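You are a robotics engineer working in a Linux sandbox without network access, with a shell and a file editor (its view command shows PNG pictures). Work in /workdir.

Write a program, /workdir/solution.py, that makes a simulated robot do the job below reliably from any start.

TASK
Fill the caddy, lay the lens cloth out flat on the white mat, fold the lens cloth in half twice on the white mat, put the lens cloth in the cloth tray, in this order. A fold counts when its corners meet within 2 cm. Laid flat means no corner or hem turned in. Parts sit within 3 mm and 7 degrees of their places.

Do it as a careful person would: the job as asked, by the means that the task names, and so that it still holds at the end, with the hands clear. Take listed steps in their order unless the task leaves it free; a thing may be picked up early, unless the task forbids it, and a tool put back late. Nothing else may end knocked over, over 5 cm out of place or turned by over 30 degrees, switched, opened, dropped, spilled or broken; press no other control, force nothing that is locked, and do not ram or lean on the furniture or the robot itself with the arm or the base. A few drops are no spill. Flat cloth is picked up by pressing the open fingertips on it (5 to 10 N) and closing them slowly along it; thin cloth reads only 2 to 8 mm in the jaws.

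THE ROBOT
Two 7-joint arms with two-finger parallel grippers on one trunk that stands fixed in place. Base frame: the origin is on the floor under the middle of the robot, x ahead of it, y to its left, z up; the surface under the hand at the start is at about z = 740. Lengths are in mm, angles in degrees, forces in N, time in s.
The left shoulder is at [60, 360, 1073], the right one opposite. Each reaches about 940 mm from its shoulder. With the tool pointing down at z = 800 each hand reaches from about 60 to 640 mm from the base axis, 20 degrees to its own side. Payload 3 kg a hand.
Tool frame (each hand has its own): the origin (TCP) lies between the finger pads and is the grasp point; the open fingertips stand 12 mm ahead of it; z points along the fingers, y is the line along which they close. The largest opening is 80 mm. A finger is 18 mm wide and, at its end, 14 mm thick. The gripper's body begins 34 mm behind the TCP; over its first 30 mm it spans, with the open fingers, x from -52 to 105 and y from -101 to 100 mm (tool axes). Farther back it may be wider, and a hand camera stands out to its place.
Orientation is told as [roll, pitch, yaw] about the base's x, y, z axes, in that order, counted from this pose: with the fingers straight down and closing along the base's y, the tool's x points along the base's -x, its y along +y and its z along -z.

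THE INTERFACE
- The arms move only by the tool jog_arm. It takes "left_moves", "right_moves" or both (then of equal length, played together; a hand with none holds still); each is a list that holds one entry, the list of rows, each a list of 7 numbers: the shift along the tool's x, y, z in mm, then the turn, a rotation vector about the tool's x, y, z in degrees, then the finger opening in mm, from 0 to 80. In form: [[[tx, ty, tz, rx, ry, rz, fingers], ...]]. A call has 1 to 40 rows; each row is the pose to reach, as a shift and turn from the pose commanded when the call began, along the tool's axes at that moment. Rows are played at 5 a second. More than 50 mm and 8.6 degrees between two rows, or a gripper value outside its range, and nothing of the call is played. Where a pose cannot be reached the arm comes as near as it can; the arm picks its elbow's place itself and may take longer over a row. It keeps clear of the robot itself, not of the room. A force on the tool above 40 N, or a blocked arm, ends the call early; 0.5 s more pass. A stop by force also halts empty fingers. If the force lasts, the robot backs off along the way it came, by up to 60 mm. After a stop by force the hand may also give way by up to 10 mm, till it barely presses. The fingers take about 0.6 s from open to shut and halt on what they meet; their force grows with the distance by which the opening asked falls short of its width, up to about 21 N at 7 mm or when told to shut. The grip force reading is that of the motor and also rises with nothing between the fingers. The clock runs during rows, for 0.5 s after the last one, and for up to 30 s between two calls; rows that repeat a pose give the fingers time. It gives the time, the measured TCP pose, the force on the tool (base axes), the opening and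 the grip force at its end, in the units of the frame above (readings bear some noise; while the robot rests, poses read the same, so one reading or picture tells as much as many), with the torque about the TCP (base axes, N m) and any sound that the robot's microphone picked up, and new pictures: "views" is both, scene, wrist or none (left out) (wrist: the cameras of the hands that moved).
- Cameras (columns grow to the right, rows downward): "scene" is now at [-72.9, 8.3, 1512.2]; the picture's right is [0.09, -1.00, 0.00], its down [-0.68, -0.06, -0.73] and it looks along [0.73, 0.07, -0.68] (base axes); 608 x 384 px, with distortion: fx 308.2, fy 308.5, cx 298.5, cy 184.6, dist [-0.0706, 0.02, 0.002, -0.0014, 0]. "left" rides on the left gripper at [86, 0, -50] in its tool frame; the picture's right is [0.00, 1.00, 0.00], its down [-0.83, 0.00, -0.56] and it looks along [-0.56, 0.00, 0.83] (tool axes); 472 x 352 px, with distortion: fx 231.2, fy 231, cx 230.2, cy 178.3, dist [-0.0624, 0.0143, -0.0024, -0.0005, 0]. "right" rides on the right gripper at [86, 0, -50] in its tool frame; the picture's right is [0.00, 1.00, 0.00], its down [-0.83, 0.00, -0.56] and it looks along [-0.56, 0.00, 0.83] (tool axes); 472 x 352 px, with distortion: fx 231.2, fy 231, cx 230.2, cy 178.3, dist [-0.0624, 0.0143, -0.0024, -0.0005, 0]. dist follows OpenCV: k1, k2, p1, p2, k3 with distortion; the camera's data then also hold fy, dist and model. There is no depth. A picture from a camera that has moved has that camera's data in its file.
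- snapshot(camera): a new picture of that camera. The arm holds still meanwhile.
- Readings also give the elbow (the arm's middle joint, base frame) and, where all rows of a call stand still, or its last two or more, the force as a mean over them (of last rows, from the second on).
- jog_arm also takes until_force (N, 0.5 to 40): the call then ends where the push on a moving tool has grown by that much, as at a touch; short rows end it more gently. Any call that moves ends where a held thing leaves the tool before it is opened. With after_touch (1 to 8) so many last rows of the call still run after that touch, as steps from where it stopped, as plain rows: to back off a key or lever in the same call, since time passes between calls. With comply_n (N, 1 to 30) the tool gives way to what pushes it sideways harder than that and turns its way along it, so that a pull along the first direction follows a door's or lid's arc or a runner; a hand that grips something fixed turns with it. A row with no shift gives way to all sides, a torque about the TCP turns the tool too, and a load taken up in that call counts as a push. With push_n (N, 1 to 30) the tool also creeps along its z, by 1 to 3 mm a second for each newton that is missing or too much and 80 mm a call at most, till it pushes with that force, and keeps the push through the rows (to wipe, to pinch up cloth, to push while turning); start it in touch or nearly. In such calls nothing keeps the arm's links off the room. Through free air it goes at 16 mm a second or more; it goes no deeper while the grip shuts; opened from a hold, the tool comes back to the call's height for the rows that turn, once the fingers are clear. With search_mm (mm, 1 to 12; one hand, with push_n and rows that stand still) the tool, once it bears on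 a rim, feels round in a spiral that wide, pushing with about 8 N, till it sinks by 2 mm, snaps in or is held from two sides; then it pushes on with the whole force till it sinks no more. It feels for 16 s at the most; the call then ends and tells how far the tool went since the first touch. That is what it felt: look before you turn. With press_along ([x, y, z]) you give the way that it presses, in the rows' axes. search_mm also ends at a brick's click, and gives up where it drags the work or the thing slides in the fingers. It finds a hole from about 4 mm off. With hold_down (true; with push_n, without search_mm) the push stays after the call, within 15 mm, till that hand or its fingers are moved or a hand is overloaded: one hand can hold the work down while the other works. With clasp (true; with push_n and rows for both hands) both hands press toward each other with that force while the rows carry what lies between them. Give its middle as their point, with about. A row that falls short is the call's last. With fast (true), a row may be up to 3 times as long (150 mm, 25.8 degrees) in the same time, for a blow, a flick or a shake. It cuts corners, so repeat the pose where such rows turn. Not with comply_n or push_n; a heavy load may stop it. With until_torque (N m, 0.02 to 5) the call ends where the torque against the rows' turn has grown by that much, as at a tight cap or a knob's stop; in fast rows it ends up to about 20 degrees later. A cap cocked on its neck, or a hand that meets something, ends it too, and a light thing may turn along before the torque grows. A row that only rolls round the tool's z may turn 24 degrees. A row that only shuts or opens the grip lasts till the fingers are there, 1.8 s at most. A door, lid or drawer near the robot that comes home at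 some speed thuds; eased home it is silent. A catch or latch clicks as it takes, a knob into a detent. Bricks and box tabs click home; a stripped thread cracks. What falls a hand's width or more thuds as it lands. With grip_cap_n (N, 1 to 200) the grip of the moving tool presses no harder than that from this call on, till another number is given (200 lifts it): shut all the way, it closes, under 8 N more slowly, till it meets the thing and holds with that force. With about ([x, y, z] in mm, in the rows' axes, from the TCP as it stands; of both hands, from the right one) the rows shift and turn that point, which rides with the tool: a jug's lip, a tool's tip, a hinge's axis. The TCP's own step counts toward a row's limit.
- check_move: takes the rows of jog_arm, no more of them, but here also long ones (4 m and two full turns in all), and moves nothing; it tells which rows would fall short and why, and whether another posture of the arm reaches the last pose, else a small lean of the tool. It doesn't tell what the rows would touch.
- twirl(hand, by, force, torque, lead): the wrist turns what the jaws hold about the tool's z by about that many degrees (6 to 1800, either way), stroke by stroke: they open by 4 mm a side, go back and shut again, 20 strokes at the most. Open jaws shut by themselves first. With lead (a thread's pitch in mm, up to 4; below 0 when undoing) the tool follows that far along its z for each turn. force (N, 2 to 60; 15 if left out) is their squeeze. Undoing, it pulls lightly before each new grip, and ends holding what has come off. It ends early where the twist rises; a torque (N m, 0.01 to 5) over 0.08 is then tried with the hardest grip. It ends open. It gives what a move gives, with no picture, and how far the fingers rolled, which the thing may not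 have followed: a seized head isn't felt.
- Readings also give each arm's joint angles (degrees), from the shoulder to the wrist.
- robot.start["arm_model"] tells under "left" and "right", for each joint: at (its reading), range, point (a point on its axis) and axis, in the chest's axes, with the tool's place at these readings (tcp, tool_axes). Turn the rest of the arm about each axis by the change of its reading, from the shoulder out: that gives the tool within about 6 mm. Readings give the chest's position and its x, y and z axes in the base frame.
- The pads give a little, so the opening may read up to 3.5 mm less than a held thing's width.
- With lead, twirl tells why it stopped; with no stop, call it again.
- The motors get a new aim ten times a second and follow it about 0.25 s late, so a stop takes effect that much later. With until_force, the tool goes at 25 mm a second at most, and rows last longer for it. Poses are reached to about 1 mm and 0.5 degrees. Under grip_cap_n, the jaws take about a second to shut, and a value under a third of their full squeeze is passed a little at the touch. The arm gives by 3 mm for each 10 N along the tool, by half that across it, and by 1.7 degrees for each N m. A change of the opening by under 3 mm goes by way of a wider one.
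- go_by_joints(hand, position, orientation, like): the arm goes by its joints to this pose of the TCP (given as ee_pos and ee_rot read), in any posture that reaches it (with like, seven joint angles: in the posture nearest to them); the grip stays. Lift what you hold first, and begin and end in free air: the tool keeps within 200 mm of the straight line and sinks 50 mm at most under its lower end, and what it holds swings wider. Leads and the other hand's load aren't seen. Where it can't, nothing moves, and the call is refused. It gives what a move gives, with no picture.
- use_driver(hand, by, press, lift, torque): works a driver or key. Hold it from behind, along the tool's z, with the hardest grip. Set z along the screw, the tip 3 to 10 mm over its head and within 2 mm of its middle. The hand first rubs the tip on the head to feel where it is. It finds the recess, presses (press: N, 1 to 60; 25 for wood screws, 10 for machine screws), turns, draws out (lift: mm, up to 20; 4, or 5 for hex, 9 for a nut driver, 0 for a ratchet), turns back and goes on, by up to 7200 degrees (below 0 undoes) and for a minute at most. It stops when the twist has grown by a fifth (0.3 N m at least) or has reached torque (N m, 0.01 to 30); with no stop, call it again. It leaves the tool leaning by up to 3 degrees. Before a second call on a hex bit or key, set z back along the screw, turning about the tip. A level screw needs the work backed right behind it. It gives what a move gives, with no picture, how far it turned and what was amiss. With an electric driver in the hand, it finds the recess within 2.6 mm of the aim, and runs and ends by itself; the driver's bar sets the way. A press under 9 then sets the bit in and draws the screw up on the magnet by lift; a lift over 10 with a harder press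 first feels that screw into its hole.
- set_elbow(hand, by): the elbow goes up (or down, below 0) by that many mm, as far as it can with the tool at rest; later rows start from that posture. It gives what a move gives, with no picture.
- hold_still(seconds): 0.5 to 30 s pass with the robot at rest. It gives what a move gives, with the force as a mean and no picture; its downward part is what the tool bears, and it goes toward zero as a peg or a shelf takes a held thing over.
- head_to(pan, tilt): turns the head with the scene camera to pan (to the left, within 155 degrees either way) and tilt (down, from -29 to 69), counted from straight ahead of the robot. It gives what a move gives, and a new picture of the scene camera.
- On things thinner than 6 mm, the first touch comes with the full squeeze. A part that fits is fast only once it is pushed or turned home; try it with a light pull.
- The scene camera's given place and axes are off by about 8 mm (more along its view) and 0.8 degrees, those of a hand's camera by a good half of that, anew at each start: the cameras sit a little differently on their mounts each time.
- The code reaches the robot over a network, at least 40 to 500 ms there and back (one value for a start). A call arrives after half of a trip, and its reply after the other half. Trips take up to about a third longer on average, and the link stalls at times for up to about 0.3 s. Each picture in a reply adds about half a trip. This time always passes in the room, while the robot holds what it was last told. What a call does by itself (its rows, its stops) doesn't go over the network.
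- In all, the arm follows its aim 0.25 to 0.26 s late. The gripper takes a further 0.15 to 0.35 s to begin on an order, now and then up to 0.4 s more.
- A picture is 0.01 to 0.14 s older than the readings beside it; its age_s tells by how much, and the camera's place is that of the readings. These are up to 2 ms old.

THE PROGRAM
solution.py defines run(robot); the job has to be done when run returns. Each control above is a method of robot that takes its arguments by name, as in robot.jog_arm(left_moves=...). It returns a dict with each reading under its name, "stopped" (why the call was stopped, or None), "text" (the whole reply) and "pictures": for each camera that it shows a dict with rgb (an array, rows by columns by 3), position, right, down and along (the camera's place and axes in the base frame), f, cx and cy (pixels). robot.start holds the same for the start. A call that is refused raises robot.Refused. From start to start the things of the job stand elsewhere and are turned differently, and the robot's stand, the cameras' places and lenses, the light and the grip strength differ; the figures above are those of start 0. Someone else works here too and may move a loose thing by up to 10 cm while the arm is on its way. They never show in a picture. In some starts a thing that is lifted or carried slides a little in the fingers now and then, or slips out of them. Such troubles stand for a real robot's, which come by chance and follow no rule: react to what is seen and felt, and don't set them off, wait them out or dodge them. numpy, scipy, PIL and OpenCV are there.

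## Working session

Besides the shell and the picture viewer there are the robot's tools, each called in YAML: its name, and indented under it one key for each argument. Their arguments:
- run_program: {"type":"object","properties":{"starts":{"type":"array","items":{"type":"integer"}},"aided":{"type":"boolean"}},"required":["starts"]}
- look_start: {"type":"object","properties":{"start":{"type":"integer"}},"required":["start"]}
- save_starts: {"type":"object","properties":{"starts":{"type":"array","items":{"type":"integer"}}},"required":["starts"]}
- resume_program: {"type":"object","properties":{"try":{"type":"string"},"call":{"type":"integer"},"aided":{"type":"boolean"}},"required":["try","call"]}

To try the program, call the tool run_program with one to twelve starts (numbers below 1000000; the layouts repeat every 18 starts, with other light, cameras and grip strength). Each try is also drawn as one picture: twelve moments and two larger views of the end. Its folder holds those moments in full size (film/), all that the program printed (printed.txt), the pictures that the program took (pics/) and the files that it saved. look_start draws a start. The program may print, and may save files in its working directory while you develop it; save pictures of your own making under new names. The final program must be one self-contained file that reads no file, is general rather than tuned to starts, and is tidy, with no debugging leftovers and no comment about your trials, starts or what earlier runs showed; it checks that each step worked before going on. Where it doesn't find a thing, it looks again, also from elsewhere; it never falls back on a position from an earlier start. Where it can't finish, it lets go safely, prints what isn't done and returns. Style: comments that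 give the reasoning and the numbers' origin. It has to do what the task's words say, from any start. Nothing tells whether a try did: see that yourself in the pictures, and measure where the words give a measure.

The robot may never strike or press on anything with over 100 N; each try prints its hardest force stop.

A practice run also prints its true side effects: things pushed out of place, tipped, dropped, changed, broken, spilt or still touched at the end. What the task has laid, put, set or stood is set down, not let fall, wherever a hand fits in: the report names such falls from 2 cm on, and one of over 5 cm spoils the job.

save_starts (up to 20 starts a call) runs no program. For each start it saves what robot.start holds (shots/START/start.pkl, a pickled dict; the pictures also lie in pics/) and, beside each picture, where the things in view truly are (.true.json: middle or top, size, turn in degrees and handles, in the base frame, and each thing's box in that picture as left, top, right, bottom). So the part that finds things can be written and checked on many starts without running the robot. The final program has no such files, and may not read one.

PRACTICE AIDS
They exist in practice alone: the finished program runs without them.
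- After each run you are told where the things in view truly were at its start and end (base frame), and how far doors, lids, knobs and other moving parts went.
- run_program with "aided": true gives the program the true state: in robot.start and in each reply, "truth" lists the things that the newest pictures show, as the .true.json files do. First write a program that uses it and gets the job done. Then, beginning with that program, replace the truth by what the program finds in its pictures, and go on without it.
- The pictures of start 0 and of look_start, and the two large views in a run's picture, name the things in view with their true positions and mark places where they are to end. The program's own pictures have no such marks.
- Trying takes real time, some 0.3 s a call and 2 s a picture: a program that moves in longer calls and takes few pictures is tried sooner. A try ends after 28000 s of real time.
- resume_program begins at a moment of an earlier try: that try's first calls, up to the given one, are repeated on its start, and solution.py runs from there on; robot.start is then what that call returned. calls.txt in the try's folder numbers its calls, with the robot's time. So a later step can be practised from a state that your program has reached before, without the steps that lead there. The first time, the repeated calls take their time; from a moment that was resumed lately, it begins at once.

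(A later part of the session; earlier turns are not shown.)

View /workdir/tmp/m0.png

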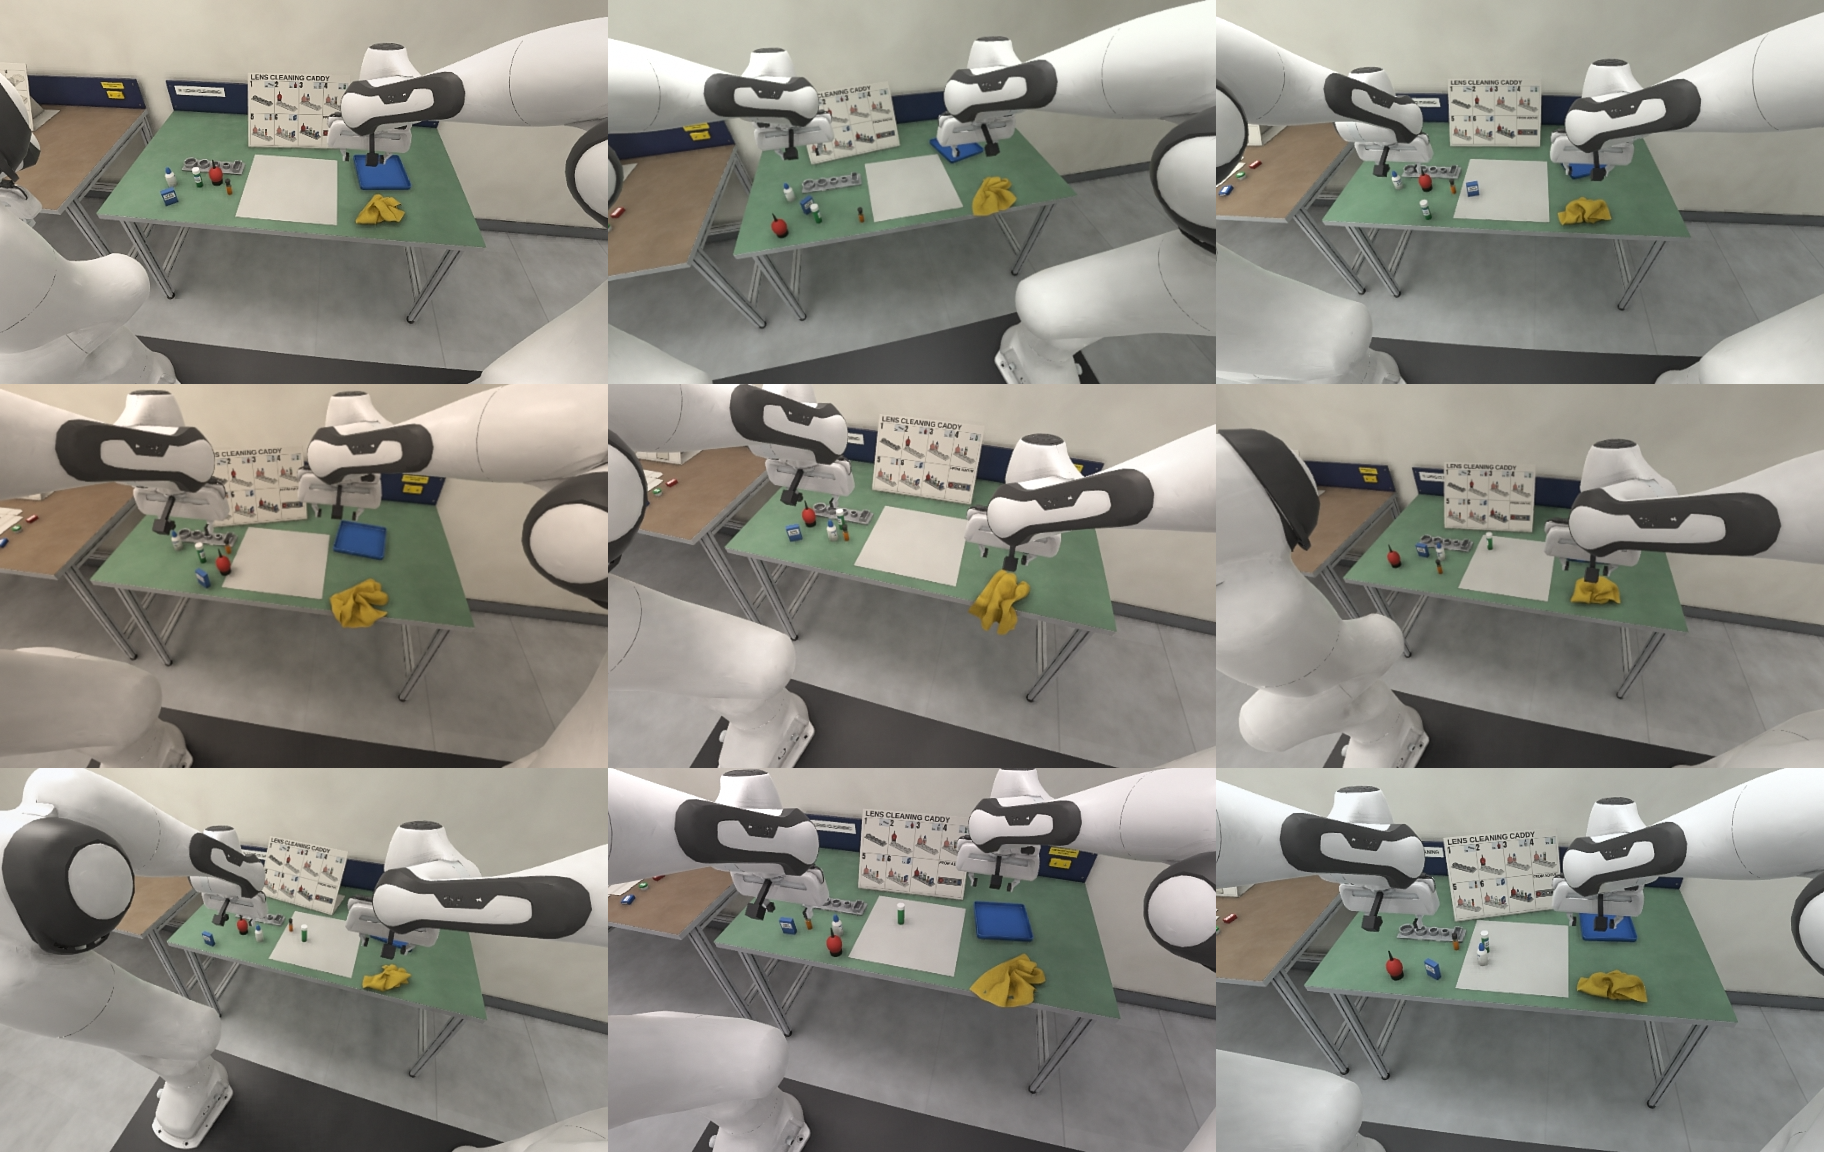

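View /workdir/tmp/m1.png

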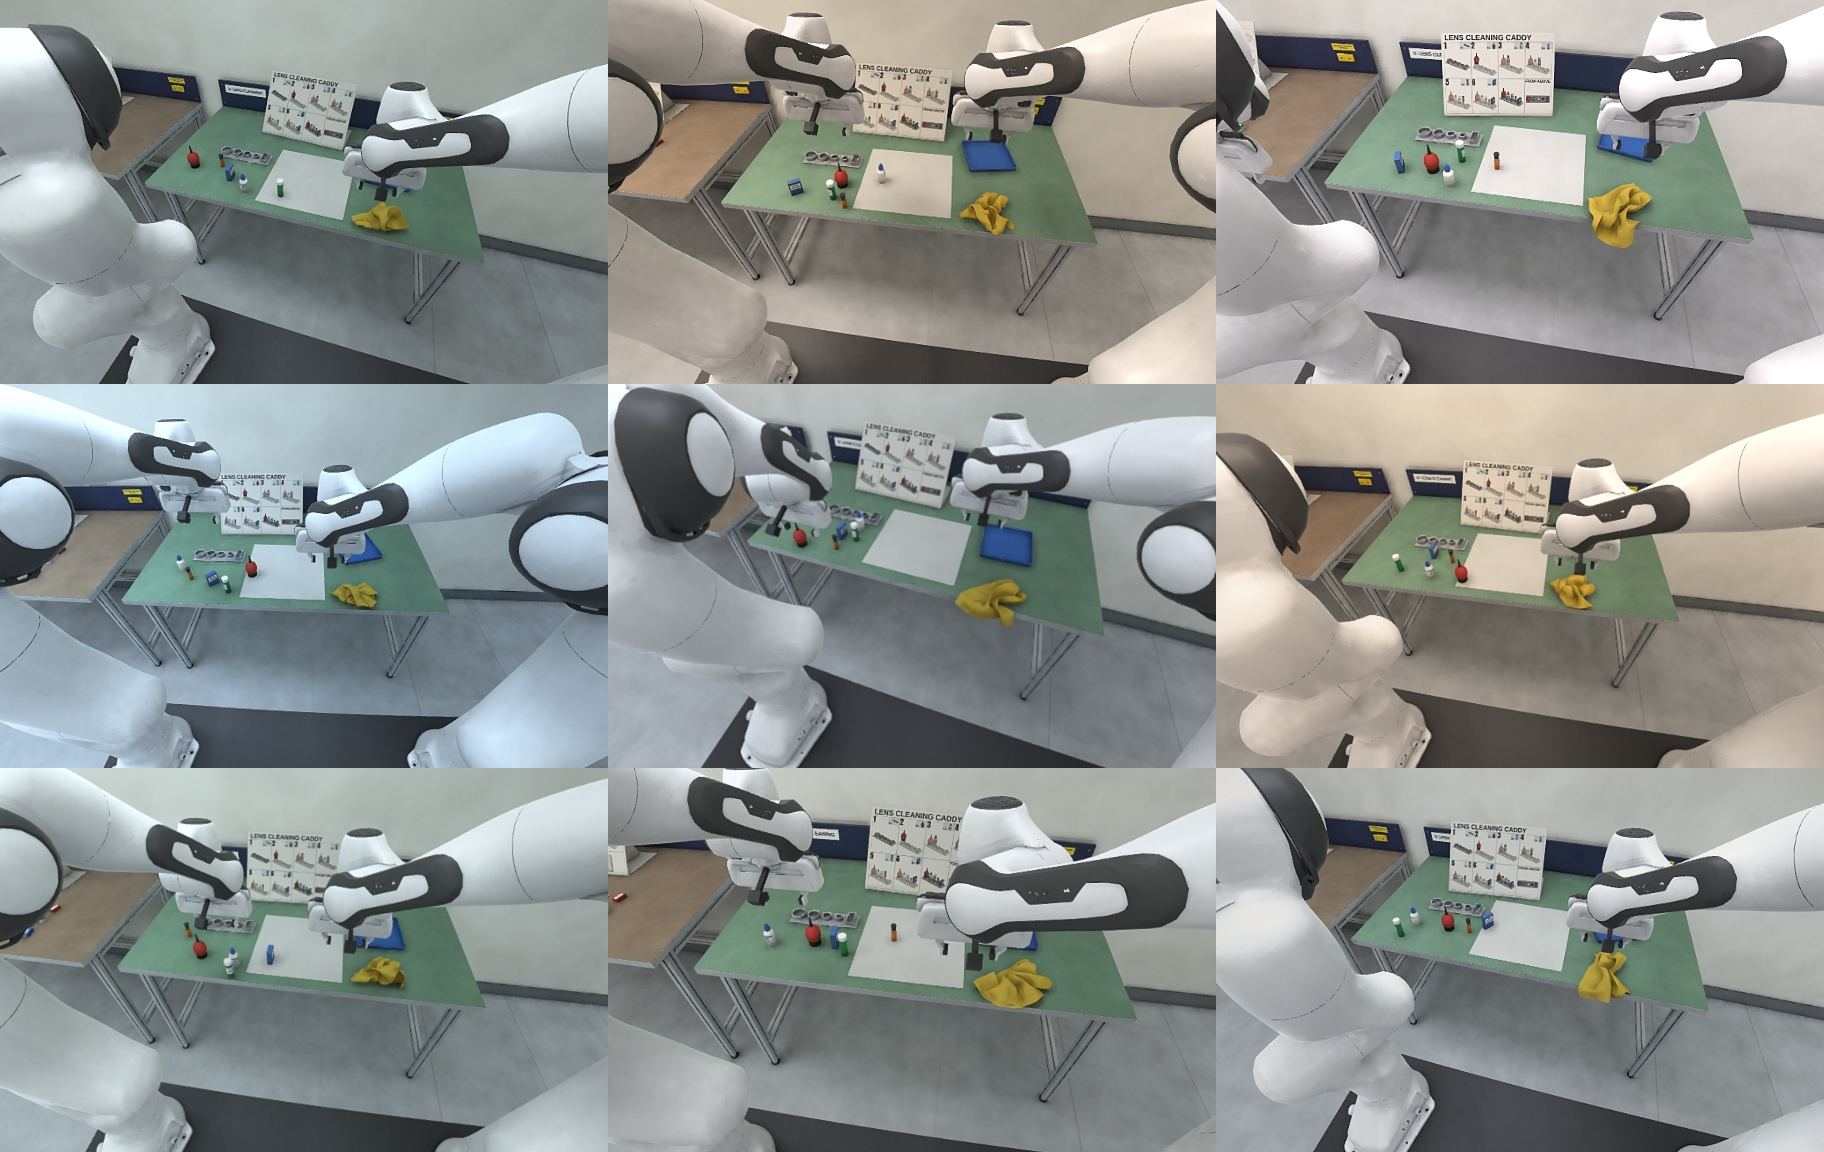

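```bash
cd /workdir; cat > dev/explib.py <<'E'
import numpy as np, cv2, pickle, time
from scipy.spatial.transform import Rotation as Rot
R0=np.diag([-1.,1.,-1.])
def ori(roll=0,pitch=0,yaw=0):
    return Rot.from_euler('xyz',[roll,pitch,yaw],degrees=True).as_matrix()@R0
class Bot:
    def __init__(s,robot):
        s.r=robot; s.last=robot.start; s.grip={h:80. for h in('left','right')}; s.n=0; s.log=[]
    def pose(s,h):
        return np.array(s.last[h+'_ee_pos'],float),ori(*s.last[h+'_ee_rot'])
    def rows(s,h,wps,step=40,astep=8):
        p0,Rb=s.pose(h); p,R=p0,Rb; out=[]; g=s.grip[h]
        for w in wps:
            q=np.array(w[0],float); Q=R if w[1] is None else w[1]
            if len(w)>2 and w[2] is not None: g=w[2]
            rv=Rot.from_matrix(R.T@Q).as_rotvec()
            n=max(1,int(np.ceil(max(np.linalg.norm(q-p)/step,np.degrees(np.linalg.norm(rv))/astep))))
            for i in range(1,n+1):
                pi=p+(q-p)*i/n; Ri=R@Rot.from_rotvec(rv*i/n).as_matrix()
                out.append([*(Rb.T@(pi-p0)),*Rot.from_matrix(Rb.T@Ri).as_rotvec(degrees=True),g])
            p,R=q,Q
        s.grip[h]=g
        return [[float(v) for v in r] for r in out]
    def go(s,h,*wps,step=40,astep=8,**kw):
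        rows=s.rows(h,wps,step,astep)
        s.last=s.r.jog_arm(**{h+'_moves':[rows]},**kw)
        p,_=s.pose(h)
        print(f"t={s.last['clock']:.1f} {h} want {np.round(wps[-1][0],1)} at {p} rot {s.last[h+'_ee_rot']} w {s.last[h+'_gripper_width']} F {s.last[h+'_force']} stop {s.last['stopped']} j {s.last[h+'_joint angles']}")
        return s.last
    def snap(s,c,name=None):
        r=s.r.snapshot(camera=c); s.n+=1
        pickle.dump(r,open(f'{name or s.n}_{c}.pkl','wb'))
        return r
E
cat dev/explib.py > solution.py; cat >> solution.py <<'E'
def run(robot):
    b=Bot(robot)
    print([a for a in dir(robot) if not a.startswith('_')])
    b.go('right',([480,-350,1050],ori()))
    b.go('left',([500,420,1050],ori()),([680,150,1000],ori(pitch=-20)))
    r=b.snap('left','a'); print(r['text']); print(r.get('truth'))
    b.go('left',([820,100,960],ori(pitch=-35)))
    b.snap('left','b')
    b.go('left',([880,30,900],ori(pitch=-35)))
    b.snap('left','c')
    b.go('left',([880,170,900],ori(pitch=-35)))
    b.snap('left','d')
    b.go('left',([880,170,1000],ori(pitch=-35)))
    b.snap('left','e')
    b.go('left',([880,30,1000],ori(pitch=-35)))
    b.snap('left','f')
    b.go('left',([750,150,1000],ori(pitch=0)),([760,415,920],ori(pitch=0)))
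    b.snap('left','g')
    b.go('left',([780,415,920],ori(pitch=25)))
    b.snap('left','h')
    b.go('left',([600,415,920],ori(pitch=0)))
    b.snap('left','i')
    b.go('left',([560,415,860],ori(pitch=-30)))
    b.snap('left','j')
    b.go('left',([450,600,1050],ori()))
    b.go('right',([450,-450,1050],ori()))
    b.snap('scene','k')
    r=robot.head_to(pan=5,tilt=42); print(r['text'])
E
```

```text
(no output)
```

run_program:
  starts: [0]
  aided: true

```text
start 0: the program ran to its end; ended at 32 s after 25 calls; force stops 0; side effects: none; picture: runs/003_start0/film.png
truly, at the start (base frame, mm): air blower middle [728.0, 377.0, 794.0], turned 11.0 degrees; fluid bottle middle [697.0, 539.0, 782.0], turned 88.0 degrees; swab tube middle [704.0, 437.0, 780.0], turned -103.0 degrees; dust brush middle [677.0, 316.0, 773.0], turned 123.0 degrees; tissue pack middle [609.0, 508.0, 770.0], turned -55.0 degrees; lens cloth middle [636.0, -218.0, 760.0], its own corners [[706.0, -206.0, 741.0], [669.0, -293.0, 753.0], [651.0, -304.0, 744.0], [641.0, -154.0, 741.0]], 22% lying open; white mat top [740.0, 100.0, 742.0], turned -90.0 degrees; clean tray top [850.0, -239.0, 744.0], turned -83.0 degrees; cloth tray middle [850.0, -239.0, 750.0], turned -83.0 degrees
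truly, at the end (base frame, mm): air blower middle [728.0, 377.0, 794.0], turned 11.0 degrees; fluid bottle middle [697.0, 539.0, 782.0], turned 88.0 degrees; swab tube middle [704.0, 437.0, 780.0], turned -103.0 degrees; dust brush middle [677.0, 316.0, 773.0], turned 123.0 degrees; tissue pack middle [609.0, 508.0, 770.0], turned -55.0 degrees; lens cloth middle [636.0, -218.0, 760.0], its own corners [[706.0, -206.0, 741.0], [669.0, -293.0, 753.0], [651.0, -304.0, 744.0], [641.0, -154.0, 741.0]], 22% lying open; white mat top [740.0, 100.0, 742.0], turned -90.0 degrees; clean tray top [850.0, -239.0, 744.0], turned -83.0 degrees
foot_top_z': [740.0, 1005.0]}]
t=8.6 left want [820 100 960] at [816.7  99.2 960.4] rot [0.3, -34.9, -0.5] w 80.3 F [0.3, 0.6, 0.2] stop None j [-0.4, 43.0, 24.7, 85.4, -55.5, 29.6, 56.4]
t=10.0 left want [880  30 900] at [880.7  29.9 899. ] rot [-0.2, -35.2, 0.2] w 80.3 F [-0.8, 1.1, -0.8] stop None j [11.7, 68.3, 23.4, 49.0, -51.9, 38.5, 48.9]
t=11.4 left want [880 170 900] at [880.2 169.8 900.6] rot [-0.1, -35.3, 0.2] w 80.3 F [-0.2, -0.6, -0.6] stop None j [-4.4, 56.7, 24.5, 71.6, -55.2, 27.1, 47.8]
t=12.8 left want [ 880  170 1000] at [ 882.1  170.6 1000.4] rot [0.0, -34.8, 0.1] w 80.3 F [0.0, -0.6, -0.2] stop None j [-7.6, 49.6, 31.0, 71.7, -50.0, 35.8, 41.2]
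t=14.4 left want [ 880   30 1000] at [878.9  29.4 999.1] rot [0.1, -34.6, -0.2] w 80.3 F [-0.6, 0.2, -0.5] stop None j [10.2, 60.6, 27.6, 49.5, -49.0, 46.6, 44.0]
t=17.5 left want [760 415 920] at [760.1 415.8 919.9] rot [-0.2, -0.3, -0.1] w 80.3 F [0.5, -0.7, 0.0] stop None j [-34.3, 42.7, 37.8, 88.2, -28.7, 58.8, 11.0]
t=20.3 left want [780 415 920] at [777.9 414.7 920.2] rot [0.2, 21.9, 0.2] w 80.3 F [-0.4, -0.1, 0.6] stop None j [-11.8, 70.9, 29.0, 27.5, -27.0, 106.6, 1.4]
t=22.6 left want [600 415 920] at [599.8 415.1 919.8] rot [0.0, -0.2, -0.1] w 80.3 F [-0.1, 0.6, -0.4] stop None j [-51.3, 16.4, 45.7, 127.9, -17.6, 41.7, 6.3]
t=24.5 left want [560 415 860] at [560.5 415.  859.5] rot [0.0, -29.9, -0.1] w 80.3 F [1.0, 0.4, 0.5] stop None j [9.6, 18.8, -26.7, 147.9, -46.7, -20.9, 35.1]
t=28.8 left want [ 450  600 1050] at [ 449.3  599.9 1049.7] rot [0.0, 0.2, 0.3] w 80.3 F [0.6, -0.2, 0.3] stop None j [-141.1, 34.5, 115.7, 135.3, -34.2, 65.8, -4.9]
t=30.7 right want [ 450 -450 1050] at [ 449.7 -450.  1050. ] rot [0.0, 0.0, 0.0] w 79.7 F [-0.2, 0.8, 0.7] stop None j [3.7, -25.4, -15.9, 147.0, -8.0, 57.8, -6.5]
clock: 31.8
left_ee_pos: [449.4, 599.5, 1049.6]
left_ee_rot: [0.0, 0.2, 0.3]
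left_force: [0.3, 0.0, 0.8]
left_torque: [0.0, 0.05, -0.03]
left_gripper_width: 80.3
left_grasp_force: 0.0
left_joint angles: [-141.1, 34.6, 115.7, 135.4, -34.2, 65.8, -4.8]
left_elbow: [-8.7, 513.7, 1351.5]
right_ee_pos: [449.7, -449.9, 1050.0]
right_ee_rot: [0.0, 0.0, 0.0]
right_force: [0.2, 0.4, 0.1]
right_torque: [0.03, 0.03, 0.04]
right_gripper_width: 79.7
right_grasp_force: 0.0
right_joint angles: [3.7, -25.4, -15.9, 147.0, -8.0, 57.8, -6.5]
right_elbow: [-1.4, -387.2, 1389.3]
chest position: [-0.1, -0.1, 1073.1]
chest axes: [[1.0, 0.0, 0.0], [0.0, 1.0, 0.0], [0.0, 0.0, 1.0]]
head pan, tilt: [5.0, 42.0]
```

```bash
cd /workdir; ls -R runs/003_start0 | head -70; head -c 5000 runs/003_start0/printed.txt; cat runs/003_start0/calls.txt | cut -c1-200 | head -30
```

```text
runs/003_start0:
a_left.pkl
b_left.pkl
c_left.pkl
calls.txt
d_left.pkl
e_left.pkl
f_left.pkl
film
film.png
g_left.pkl
h_left.pkl
i_left.pkl
j_left.pkl
k_scene.pkl
pics
printed.txt
solution.py

runs/003_start0/film:
00_0s.png
01_7s.png
02_7s.png
03_13s.png
04_20s.png
05_20s.png
06_29s.png
07_29s.png
08_31s.png
09_32s.png
10_32s.png
11_32s.png

runs/003_start0/pics:
000_left.json
000_left.png
000_right.json
000_right.png
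000_scene.json
000_scene.png
004_left.json
004_left.png
006_left.json
006_left.png
008_left.json
008_left.png
010_left.json
010_left.png
013_left.json
013_left.png
015_left.json
015_left.png
017_left.json
017_left.png
020_left.json
020_left.png
022_left.json
022_left.png
024_left.json
024_left.png
028_scene.json
028_scene.png
029_scene.json
029_scene.png
['Refused', 'start']
t=1.9 right want [ 480 -350 1050] at [ 480.  -351.1 1051.2] rot [0.2, -0.1, 0.0] w 79.7 F [-0.7, 0.5, 0.4] stop None j [10.1, -21.1, -8.6, 143.8, -3.5, 57.0, 3.9]
t=7.0 left want [ 680  150 1000] at [ 681.1  150.4 1001.1] rot [-0.2, -19.9, 0.2] w 80.3 F [-0.3, -0.6, -0.3] stop None j [-20.0, 19.9, 41.3, 114.2, -33.5, 35.6, 42.7]
taken
[{'name': 'air blower', 'centre': [728.0, 377.0, 794.0], 'size': [49.0, 49.0, 108.0], 'yaw': 11.0, 'tilt': 0, 'foot_top_z': [740.0, 848.0]}, {'name': 'fluid bottle', 'centre': [697.0, 539.0, 782.0], 'size': [32.0, 32.0, 84.0], 'yaw': 88.0, 'tilt': 0, 'foot_top_z': [740.0, 824.0]}, {'name': 'swab tube', 'centre': [704.0, 437.0, 780.0], 'size': [26.0, 26.0, 80.0], 'yaw': -103.0, 'tilt': 0, 'foot_top_z': [740.0, 820.0]}, {'name': 'dust brush', 'centre': [677.0, 316.0, 773.0], 'size': [18.0, 18.0, 66.0], 'yaw': 123.0, 'tilt': 0, 'foot_top_z': [740.0, 806.0]}, {'name': 'tissue pack', 'centre': [609.0, 508.0, 770.0], 'size': [44.0, 18.0, 60.0], 'yaw': -55.0, 'tilt': 0, 'foot_top_z': [740.0, 800.0]}, {'name': 'lens cloth', 'centre': [636.0, -218.0, 760.0], 'corners': [[579.0, -133.0, 749.0], [585.0, -267.0, 764.0], [651.0, -304.0, 744.0], [717.0, -208.0, 753.0]], 'top_z': 802.0, 'own_corners': [[706.0, -206.0, 741.0], [669.0, -293.0, 753.0], [651.0, -304.0, 744.0], [641.0, -154.0, 741.0]], 'lies_open': 0.22}, {'name': 'white mat', 'top': [740.0, 100.0, 742.0], 'size': [340.0,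 340.0], 'yaw': -90.0}, {'name': 'clean tray', 'top': [850.0, -239.0, 744.0], 'size': [184.0, 184.0], 'yaw': -83.0}, {'name': 'caddy', 'centre': [810.0, 415.0, 752.0], 'size': [240.0, 68.0, 24.0], 'yaw': -90.0, 'tilt': 0, 'foot_top_z': [740.0, 764.0]}, {'name': 'leaflet', 'centre': [1070.0, 106.0, 873.0], 'size': [420.0, 193.0, 265.0], 'yaw': -85.0, 'tilt': 0, 'foot_top_z': [740.0, 1005.0]}]
t=8.6 left want [820 100 960] at [816.7  99.2 960.4] rot [0.3, -34.9, -0.5] w 80.3 F [0.3, 0.6, 0.2] stop None j [-0.4, 43.0, 24.7, 85.4, -55.5, 29.6, 56.4]
t=10.0 left want [880  30 900] at [880.7  29.9 899. ] rot [-0.2, -35.2, 0.2] w 80.3 F [-0.8, 1.1, -0.8] stop None j [11.7, 68.3, 23.4, 49.0, -51.9, 38.5, 48.9]
t=11.4 left want [880 170 900] at [880.2 169.8 900.6] rot [-0.1, -35.3, 0.2] w 80.3 F [-0.2, -0.6, -0.6] stop None j [-4.4, 56.7, 24.5, 71.6, -55.2, 27.1, 47.8]
t=12.8 left want [ 880  170 1000] at [ 882.1  170.6 1000.4] rot [0.0, -34.8, 0.1] w 80.3 F [0.0, -0.6, -0.2] stop None j [-7.6, 49.6, 31.0, 71.7, -50.0, 35.8, 41.2]
t=14.4 left want [ 880   30 1000] at [878.9  29.4 999.1] rot [0.1, -34.6, -0.2] w 80.3 F [-0.6, 0.2, -0.5] stop None j [10.2, 60.6, 27.6, 49.5, -49.0, 46.6, 44.0]
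t=17.5 left want [760 415 920] at [760.1 415.8 919.9] rot [-0.2, -0.3, -0.1] w 80.3 F [0.5, -0.7, 0.0] stop None j [-34.3, 42.7, 37.8, 88.2, -28.7, 58.8, 11.0]
t=20.3 left want [780 415 920] at [777.9 414.7 920.2] rot [0.2, 21.9, 0.2] w 80.3 F [-0.4, -0.1, 0.6] stop None j [-11.8, 70.9, 29.0, 27.5, -27.0, 106.6, 1.4]
t=22.6 left want [600 415 920] at [599.8 415.1 919.8] rot [0.0, -0.2, -0.1] w 80.3 F [-0.1, 0.6, -0.4] stop None j [-51.3, 16.4, 45.7, 127.9, -17.6, 41.7, 6.3]
t=24.5 left want [560 415 860] at [560.5 415.  859.5] rot [0.0, -29.9, -0.1] w 80.3 F [1.0, 0.4, 0.5] stop None j [9.6, 18.8, -26.7, 147.9, -46.7, -20.9, 35.1]
t=28.8 left want [ 450  600 1050] at [ 449.3  599.9 1049.7] rot [0.0, 0.2, 0.3] w 80.3 F [0.6, -0.2, 0.3] stop None j [-141.1, 34.5, 115.7, 135.3, -34.2, 65.8, -4.9]
t=30.7 right want [ 450 -450 1050] at [ 449.7 -450.  1050. ] rot [0.0, 0.0, 0.0] w 79.7 F [-0.2, 0.8, 0.7] stop None j [3.7, -25.4, -15.9, 147.0, -8.0, 57.8, -6.5]
clock: 31.8
left_ee_pos: [449.4, 599.5, 1049.6]
left_ee_rot: [0.0, 0.2, 0.3]
left_force: [0.3, 0.0, 0.8]
left_torque: [0.0, 0.05, -0.03]
left_gripper_width: 80.3
left_grasp_force: 0.0
left_joint angles: [-141.1, 34.6, 115.7, 135.4, -34.2, 65.8, -4.8]
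left_elbow: [-8.7, 513.7, 1351.5]
right_ee_pos: [449.7, -449.9, 1050.0]
right_ee_rot: [0.0, 0.0, 0.0]
right_force: [0.2, 0.4, 0.1]
right_torque: [0.03, 0.03, 0.04]
right_gripper_width: 79.7
right_grasp_force: 0.0
right_joint angles: [3.7, -25.4, -15.9, 147.0, -8.0, 57.8, -6.5]
right_elbow: [-1.4, -387.2, 1389.3]
chest position: [-0.1, -0.1, 1073.1]
chest axes: [[1.0, 0.0, 0.0], [0.0, 1.0, 0.0], [0.0, 0.0, 1.0]]
head pan, tilt: [5.0, 42.0]
1 1.9 s jog_arm
2 7.0 s jog_arm
3 7.1 s snapshot
4 8.6 s jog_arm
5 8.7 s snapshot
6 10.0 s jog_arm
7 10.1 s snapshot
8 11.4 s jog_arm
9 11.5 s snapshot
10 12.8 s jog_arm
11 12.9 s snapshot
12 14.4 s jog_arm
13 14.5 s snapshot
14 17.5 s jog_arm
15 17.6 s snapshot
16 20.3 s jog_arm
17 20.4 s snapshot
18 22.6 s jog_arm
19 22.7 s snapshot
20 24.5 s jog_arm
21 24.6 s snapshot
22 28.8 s jog_arm
23 30.7 s jog_arm
24 30.7 s snapshot
25 31.8 s head_to
```

View /workdir/runs/003_start0/film.png

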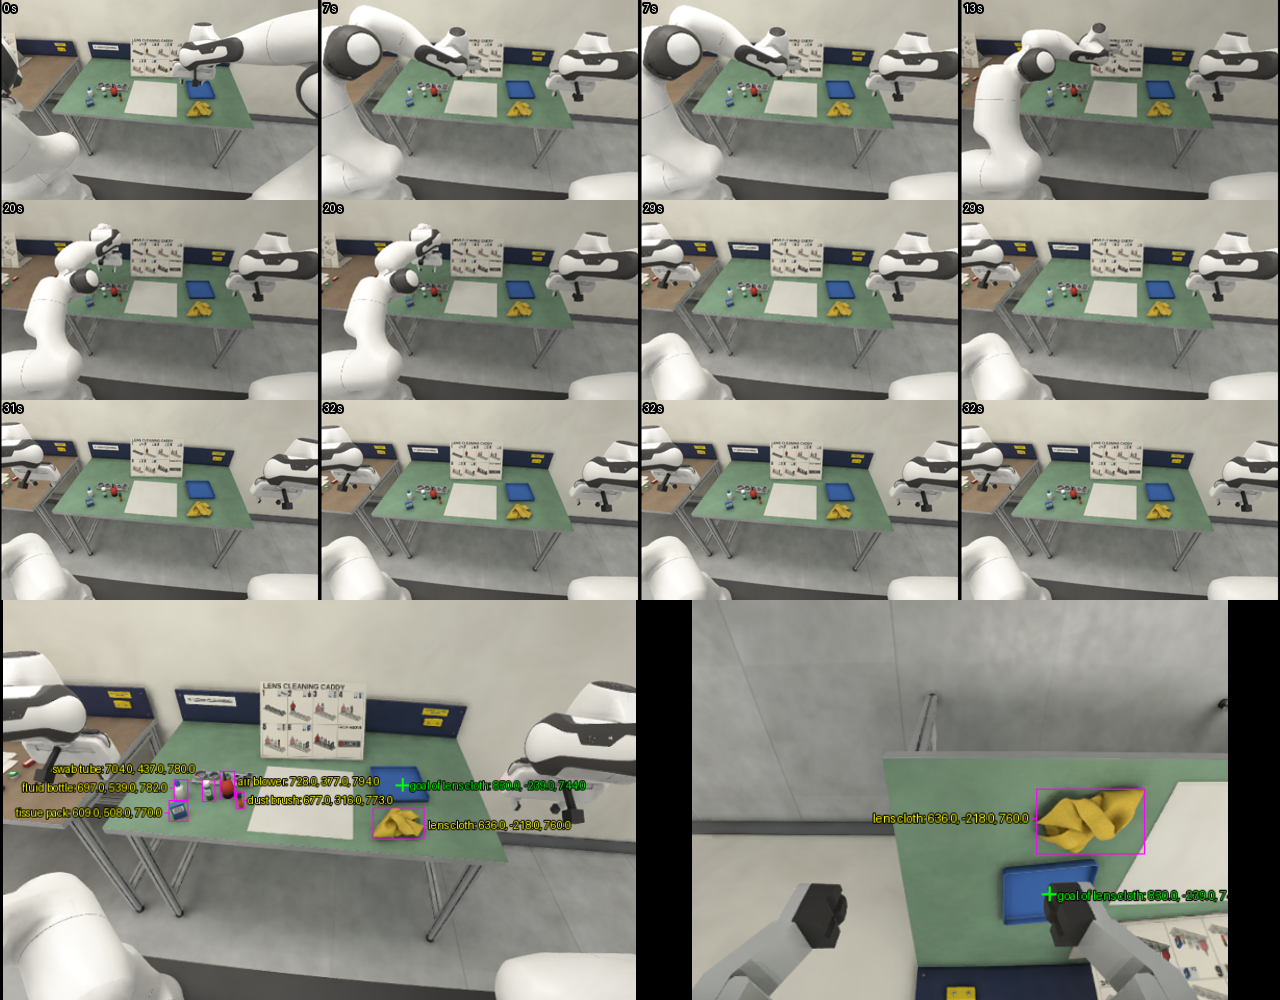

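```bash
cd /workdir; cat > dev/mont.py <<'E'
import sys,cv2,numpy as np
# usage: mont.py out cols scale rot180 files...
out,cols,sc,rot=sys.argv[1],int(sys.argv[2]),float(sys.argv[3]),int(sys.argv[4])
ims=[]
for f in sys.argv[5:]:
    im=cv2.imread(f)
    if rot and im.shape[1]==472: im=im[::-1,::-1]
    im=cv2.resize(im,None,fx=sc,fy=sc,interpolation=cv2.INTER_CUBIC if sc>1 else cv2.INTER_AREA)
    cv2.putText(im,f.split('/')[-1][:-4],(3,14),0,0.5,(0,0,255),1)
    ims.append(im)
H=max(i.shape[0] for i in ims);W=max(i.shape[1] for i in ims)
rows=-(-len(ims)//cols)
M=np.zeros((H*rows,W*cols,3),np.uint8)
for k,i in enumerate(ims): M[k//cols*H:k//cols*H+i.shape[0],k%cols*W:k%cols*W+i.shape[1]]=i
cv2.imwrite(out,M)
E
P=runs/003_start0/pics; python3 dev/mont.py tmp/a.png 2 2 1 $P/006_left.png $P/008_left.png $P/010_left.png $P/013_left.png;  python3 dev/mont.py tmp/b.png 2 2 1 $P/017_left.png $P/020_left.png $P/022_left.png $P/024_left.png
```

```text
(no output)
```

View /workdir/tmp/a.png

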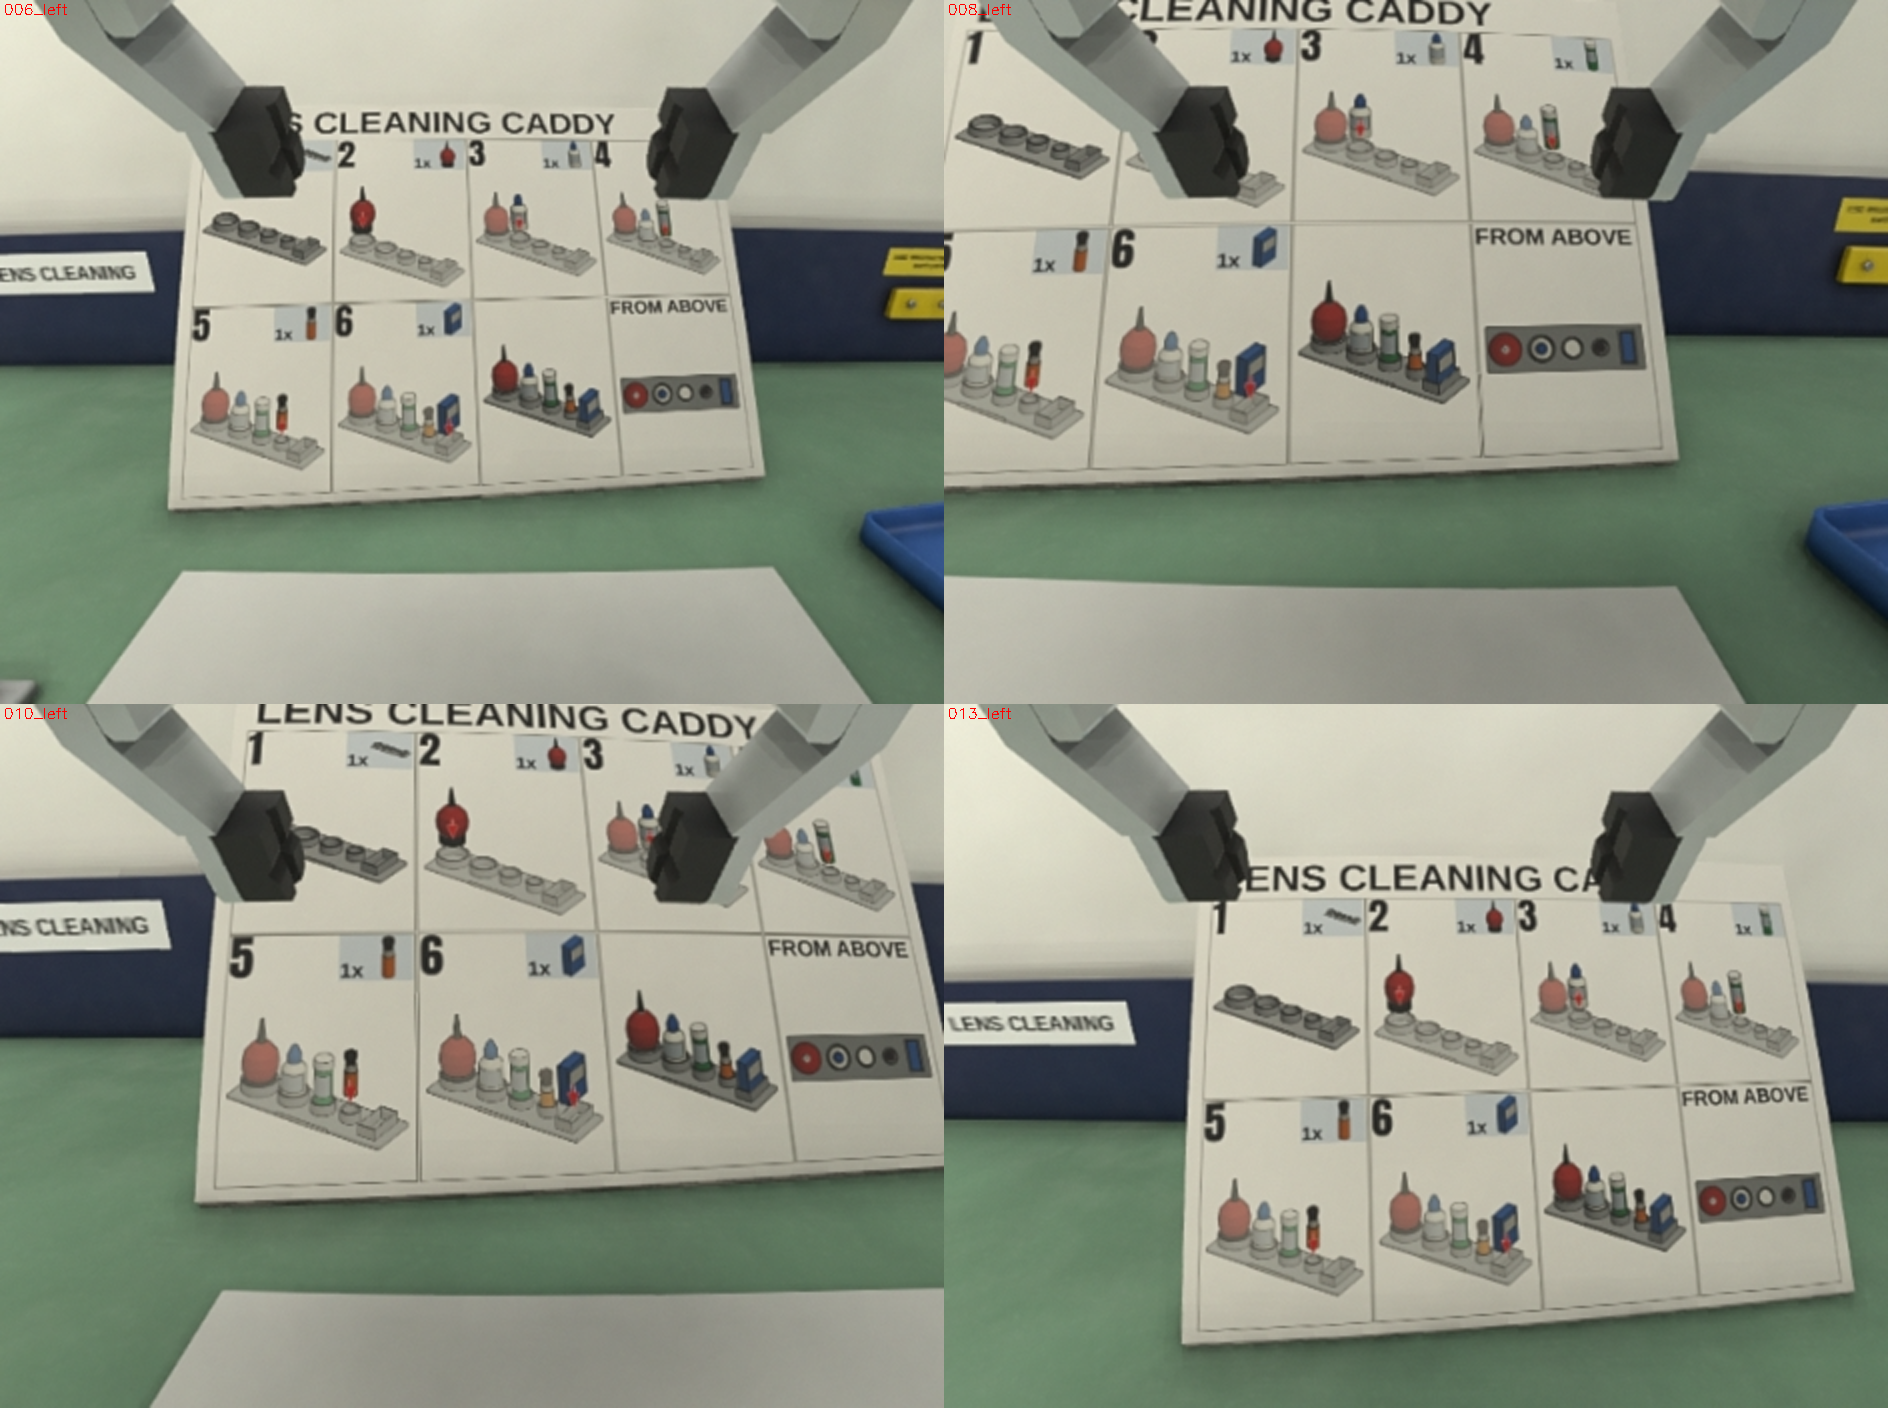

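View /workdir/tmp/b.png

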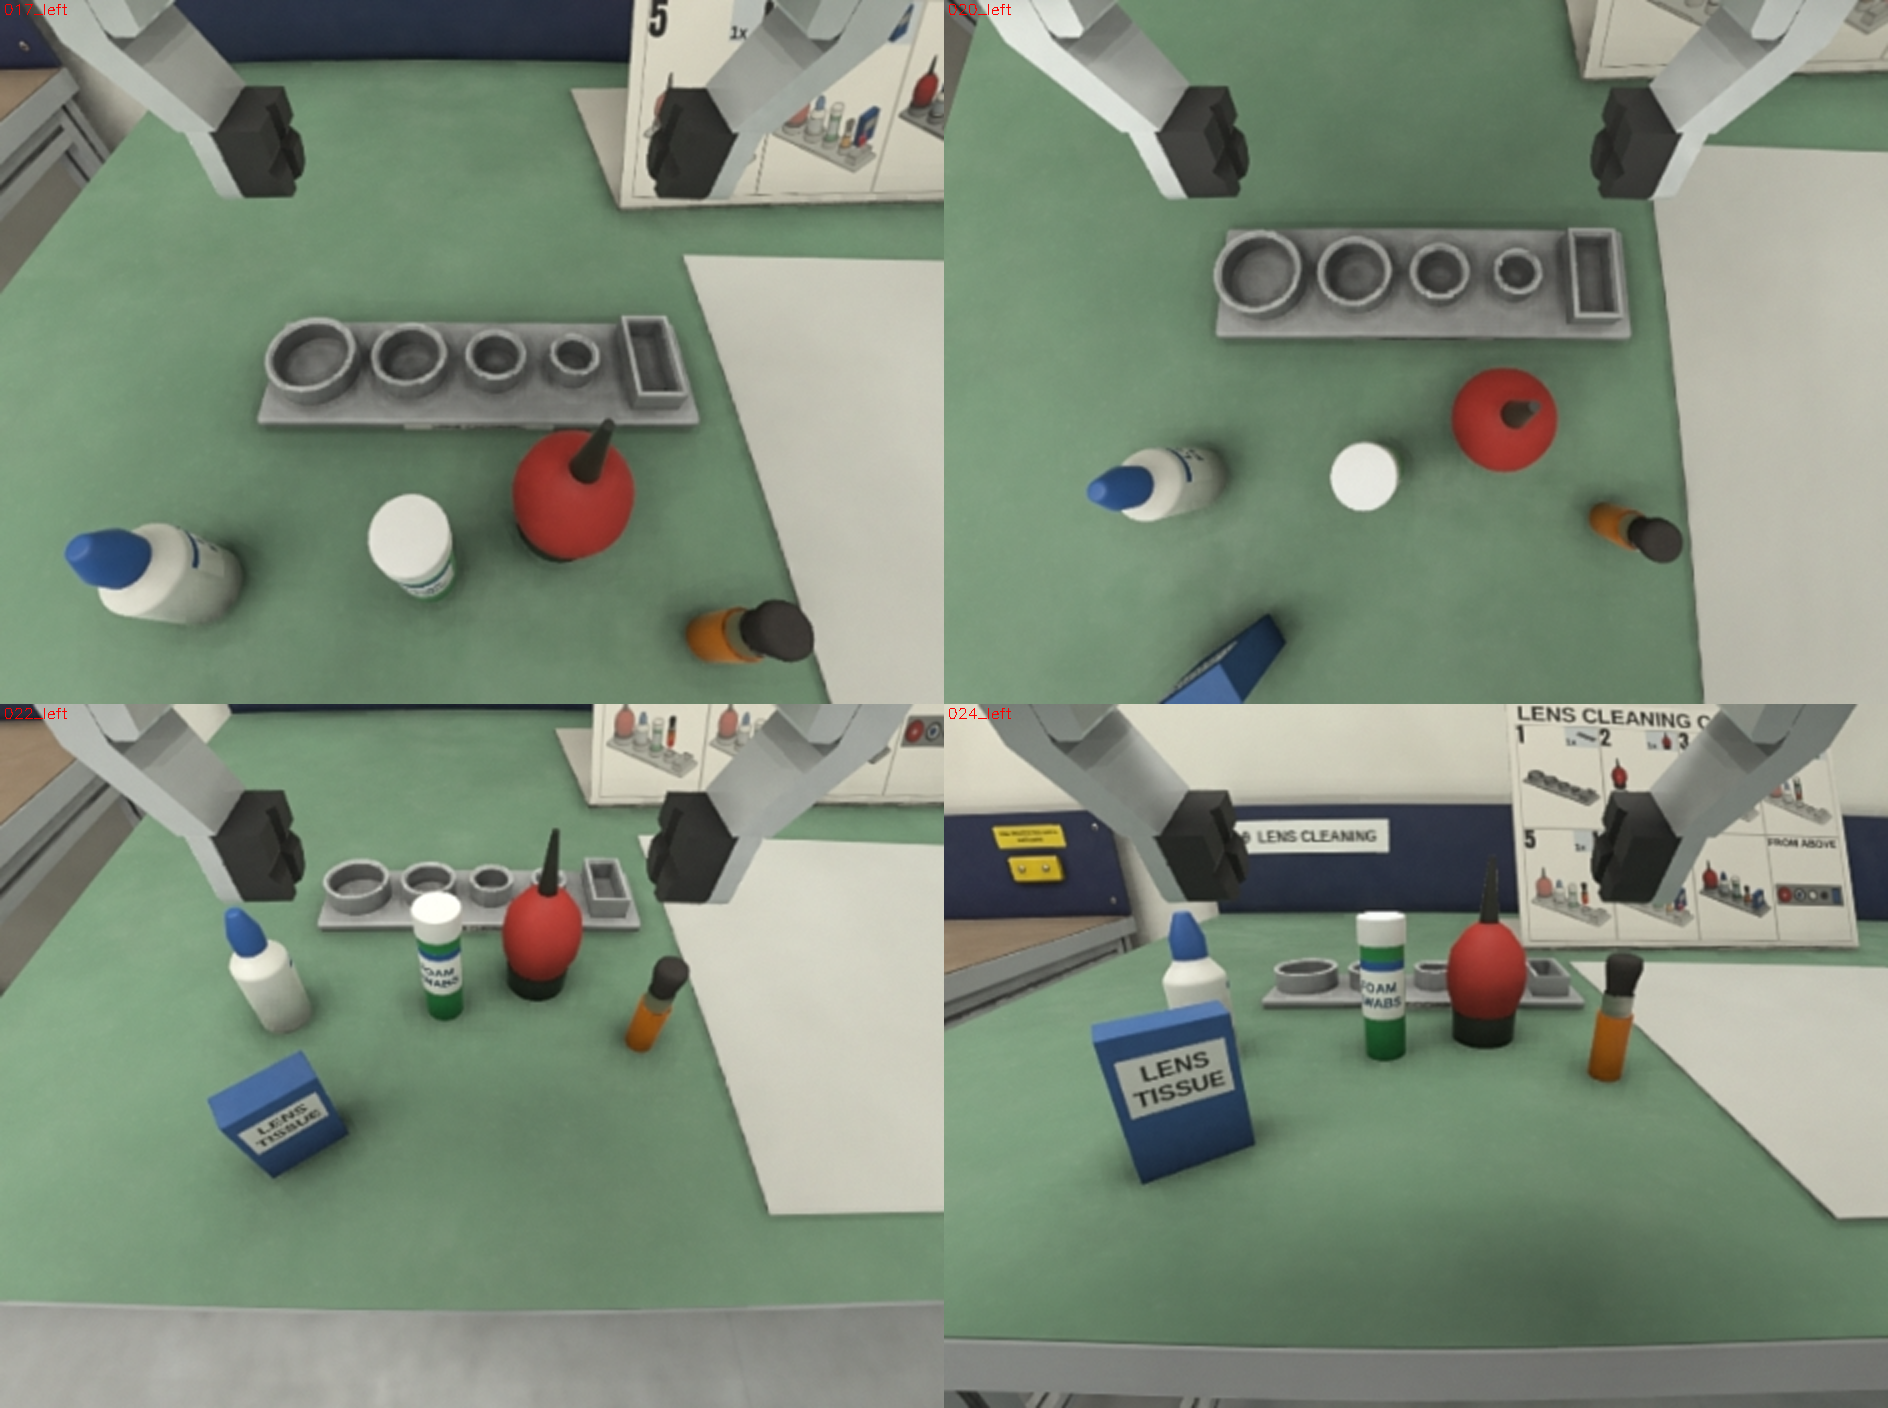

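```bash
cd /workdir; cat >> dev/explib.py <<'E'
    def cloth(s,r=None):
        r=r or s.r.snapshot(camera='scene')
        for t in r.get('truth',[]):
            if t['name']=='lens cloth':
                print('   CLOTH',t['centre'],'own',t['own_corners'],'top',t['top_z'],'open',t['lies_open'],{k:v for k,v in t.items() if k not in('name','centre','own_corners','top_z','lies_open','box','corners')}); return t
    def hold(s,h,g,n=4,**kw):
        s.grip[h]=g
        s.last=s.r.jog_arm(**{h+'_moves':[[[0,0,0,0,0,0,g]]*n]},**kw)
        print(f"t={s.last['clock']:.1f} {h} grip {g} at {s.last[h+'_ee_pos']} w {s.last[h+'_gripper_width']} gf {s.last[h+'_grasp_force']} F {s.last[h+'_force']} stop {s.last['stopped']}")
E
cat dev/explib.py > solution.py; cat >> solution.py <<'E'
def run(robot):
    b=Bot(robot); t0=time.time()
    b.go('right',([620,-218,900],ori(),80))
    b.cloth(b.snap('right'))
    b.go('right',([636,-218,830],ori(),60))
    b.go('right',([636,-218,765],ori(),60),step=10,until_force=6)
    b.snap('right')
    b.hold('right',0)
    b.snap('right')
    b.go('right',([636,-218,900],ori()),step=25)
    b.cloth()
    b.go('right',([636,-100,1150],ori()),step=25)
    b.cloth()
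    b.go('left',([500,400,1000],ori()),([600,250,1000],ori(yaw=-90,pitch=-45)))
    b.cloth(b.snap('left'))
    for y in (60,120):
        b.go('right',([636,-100,1150],ori(yaw=y)))
        b.cloth(b.snap('left'))
        b.cloth()
    print(time.time()-t0)
E
```

```text
(no output)
```

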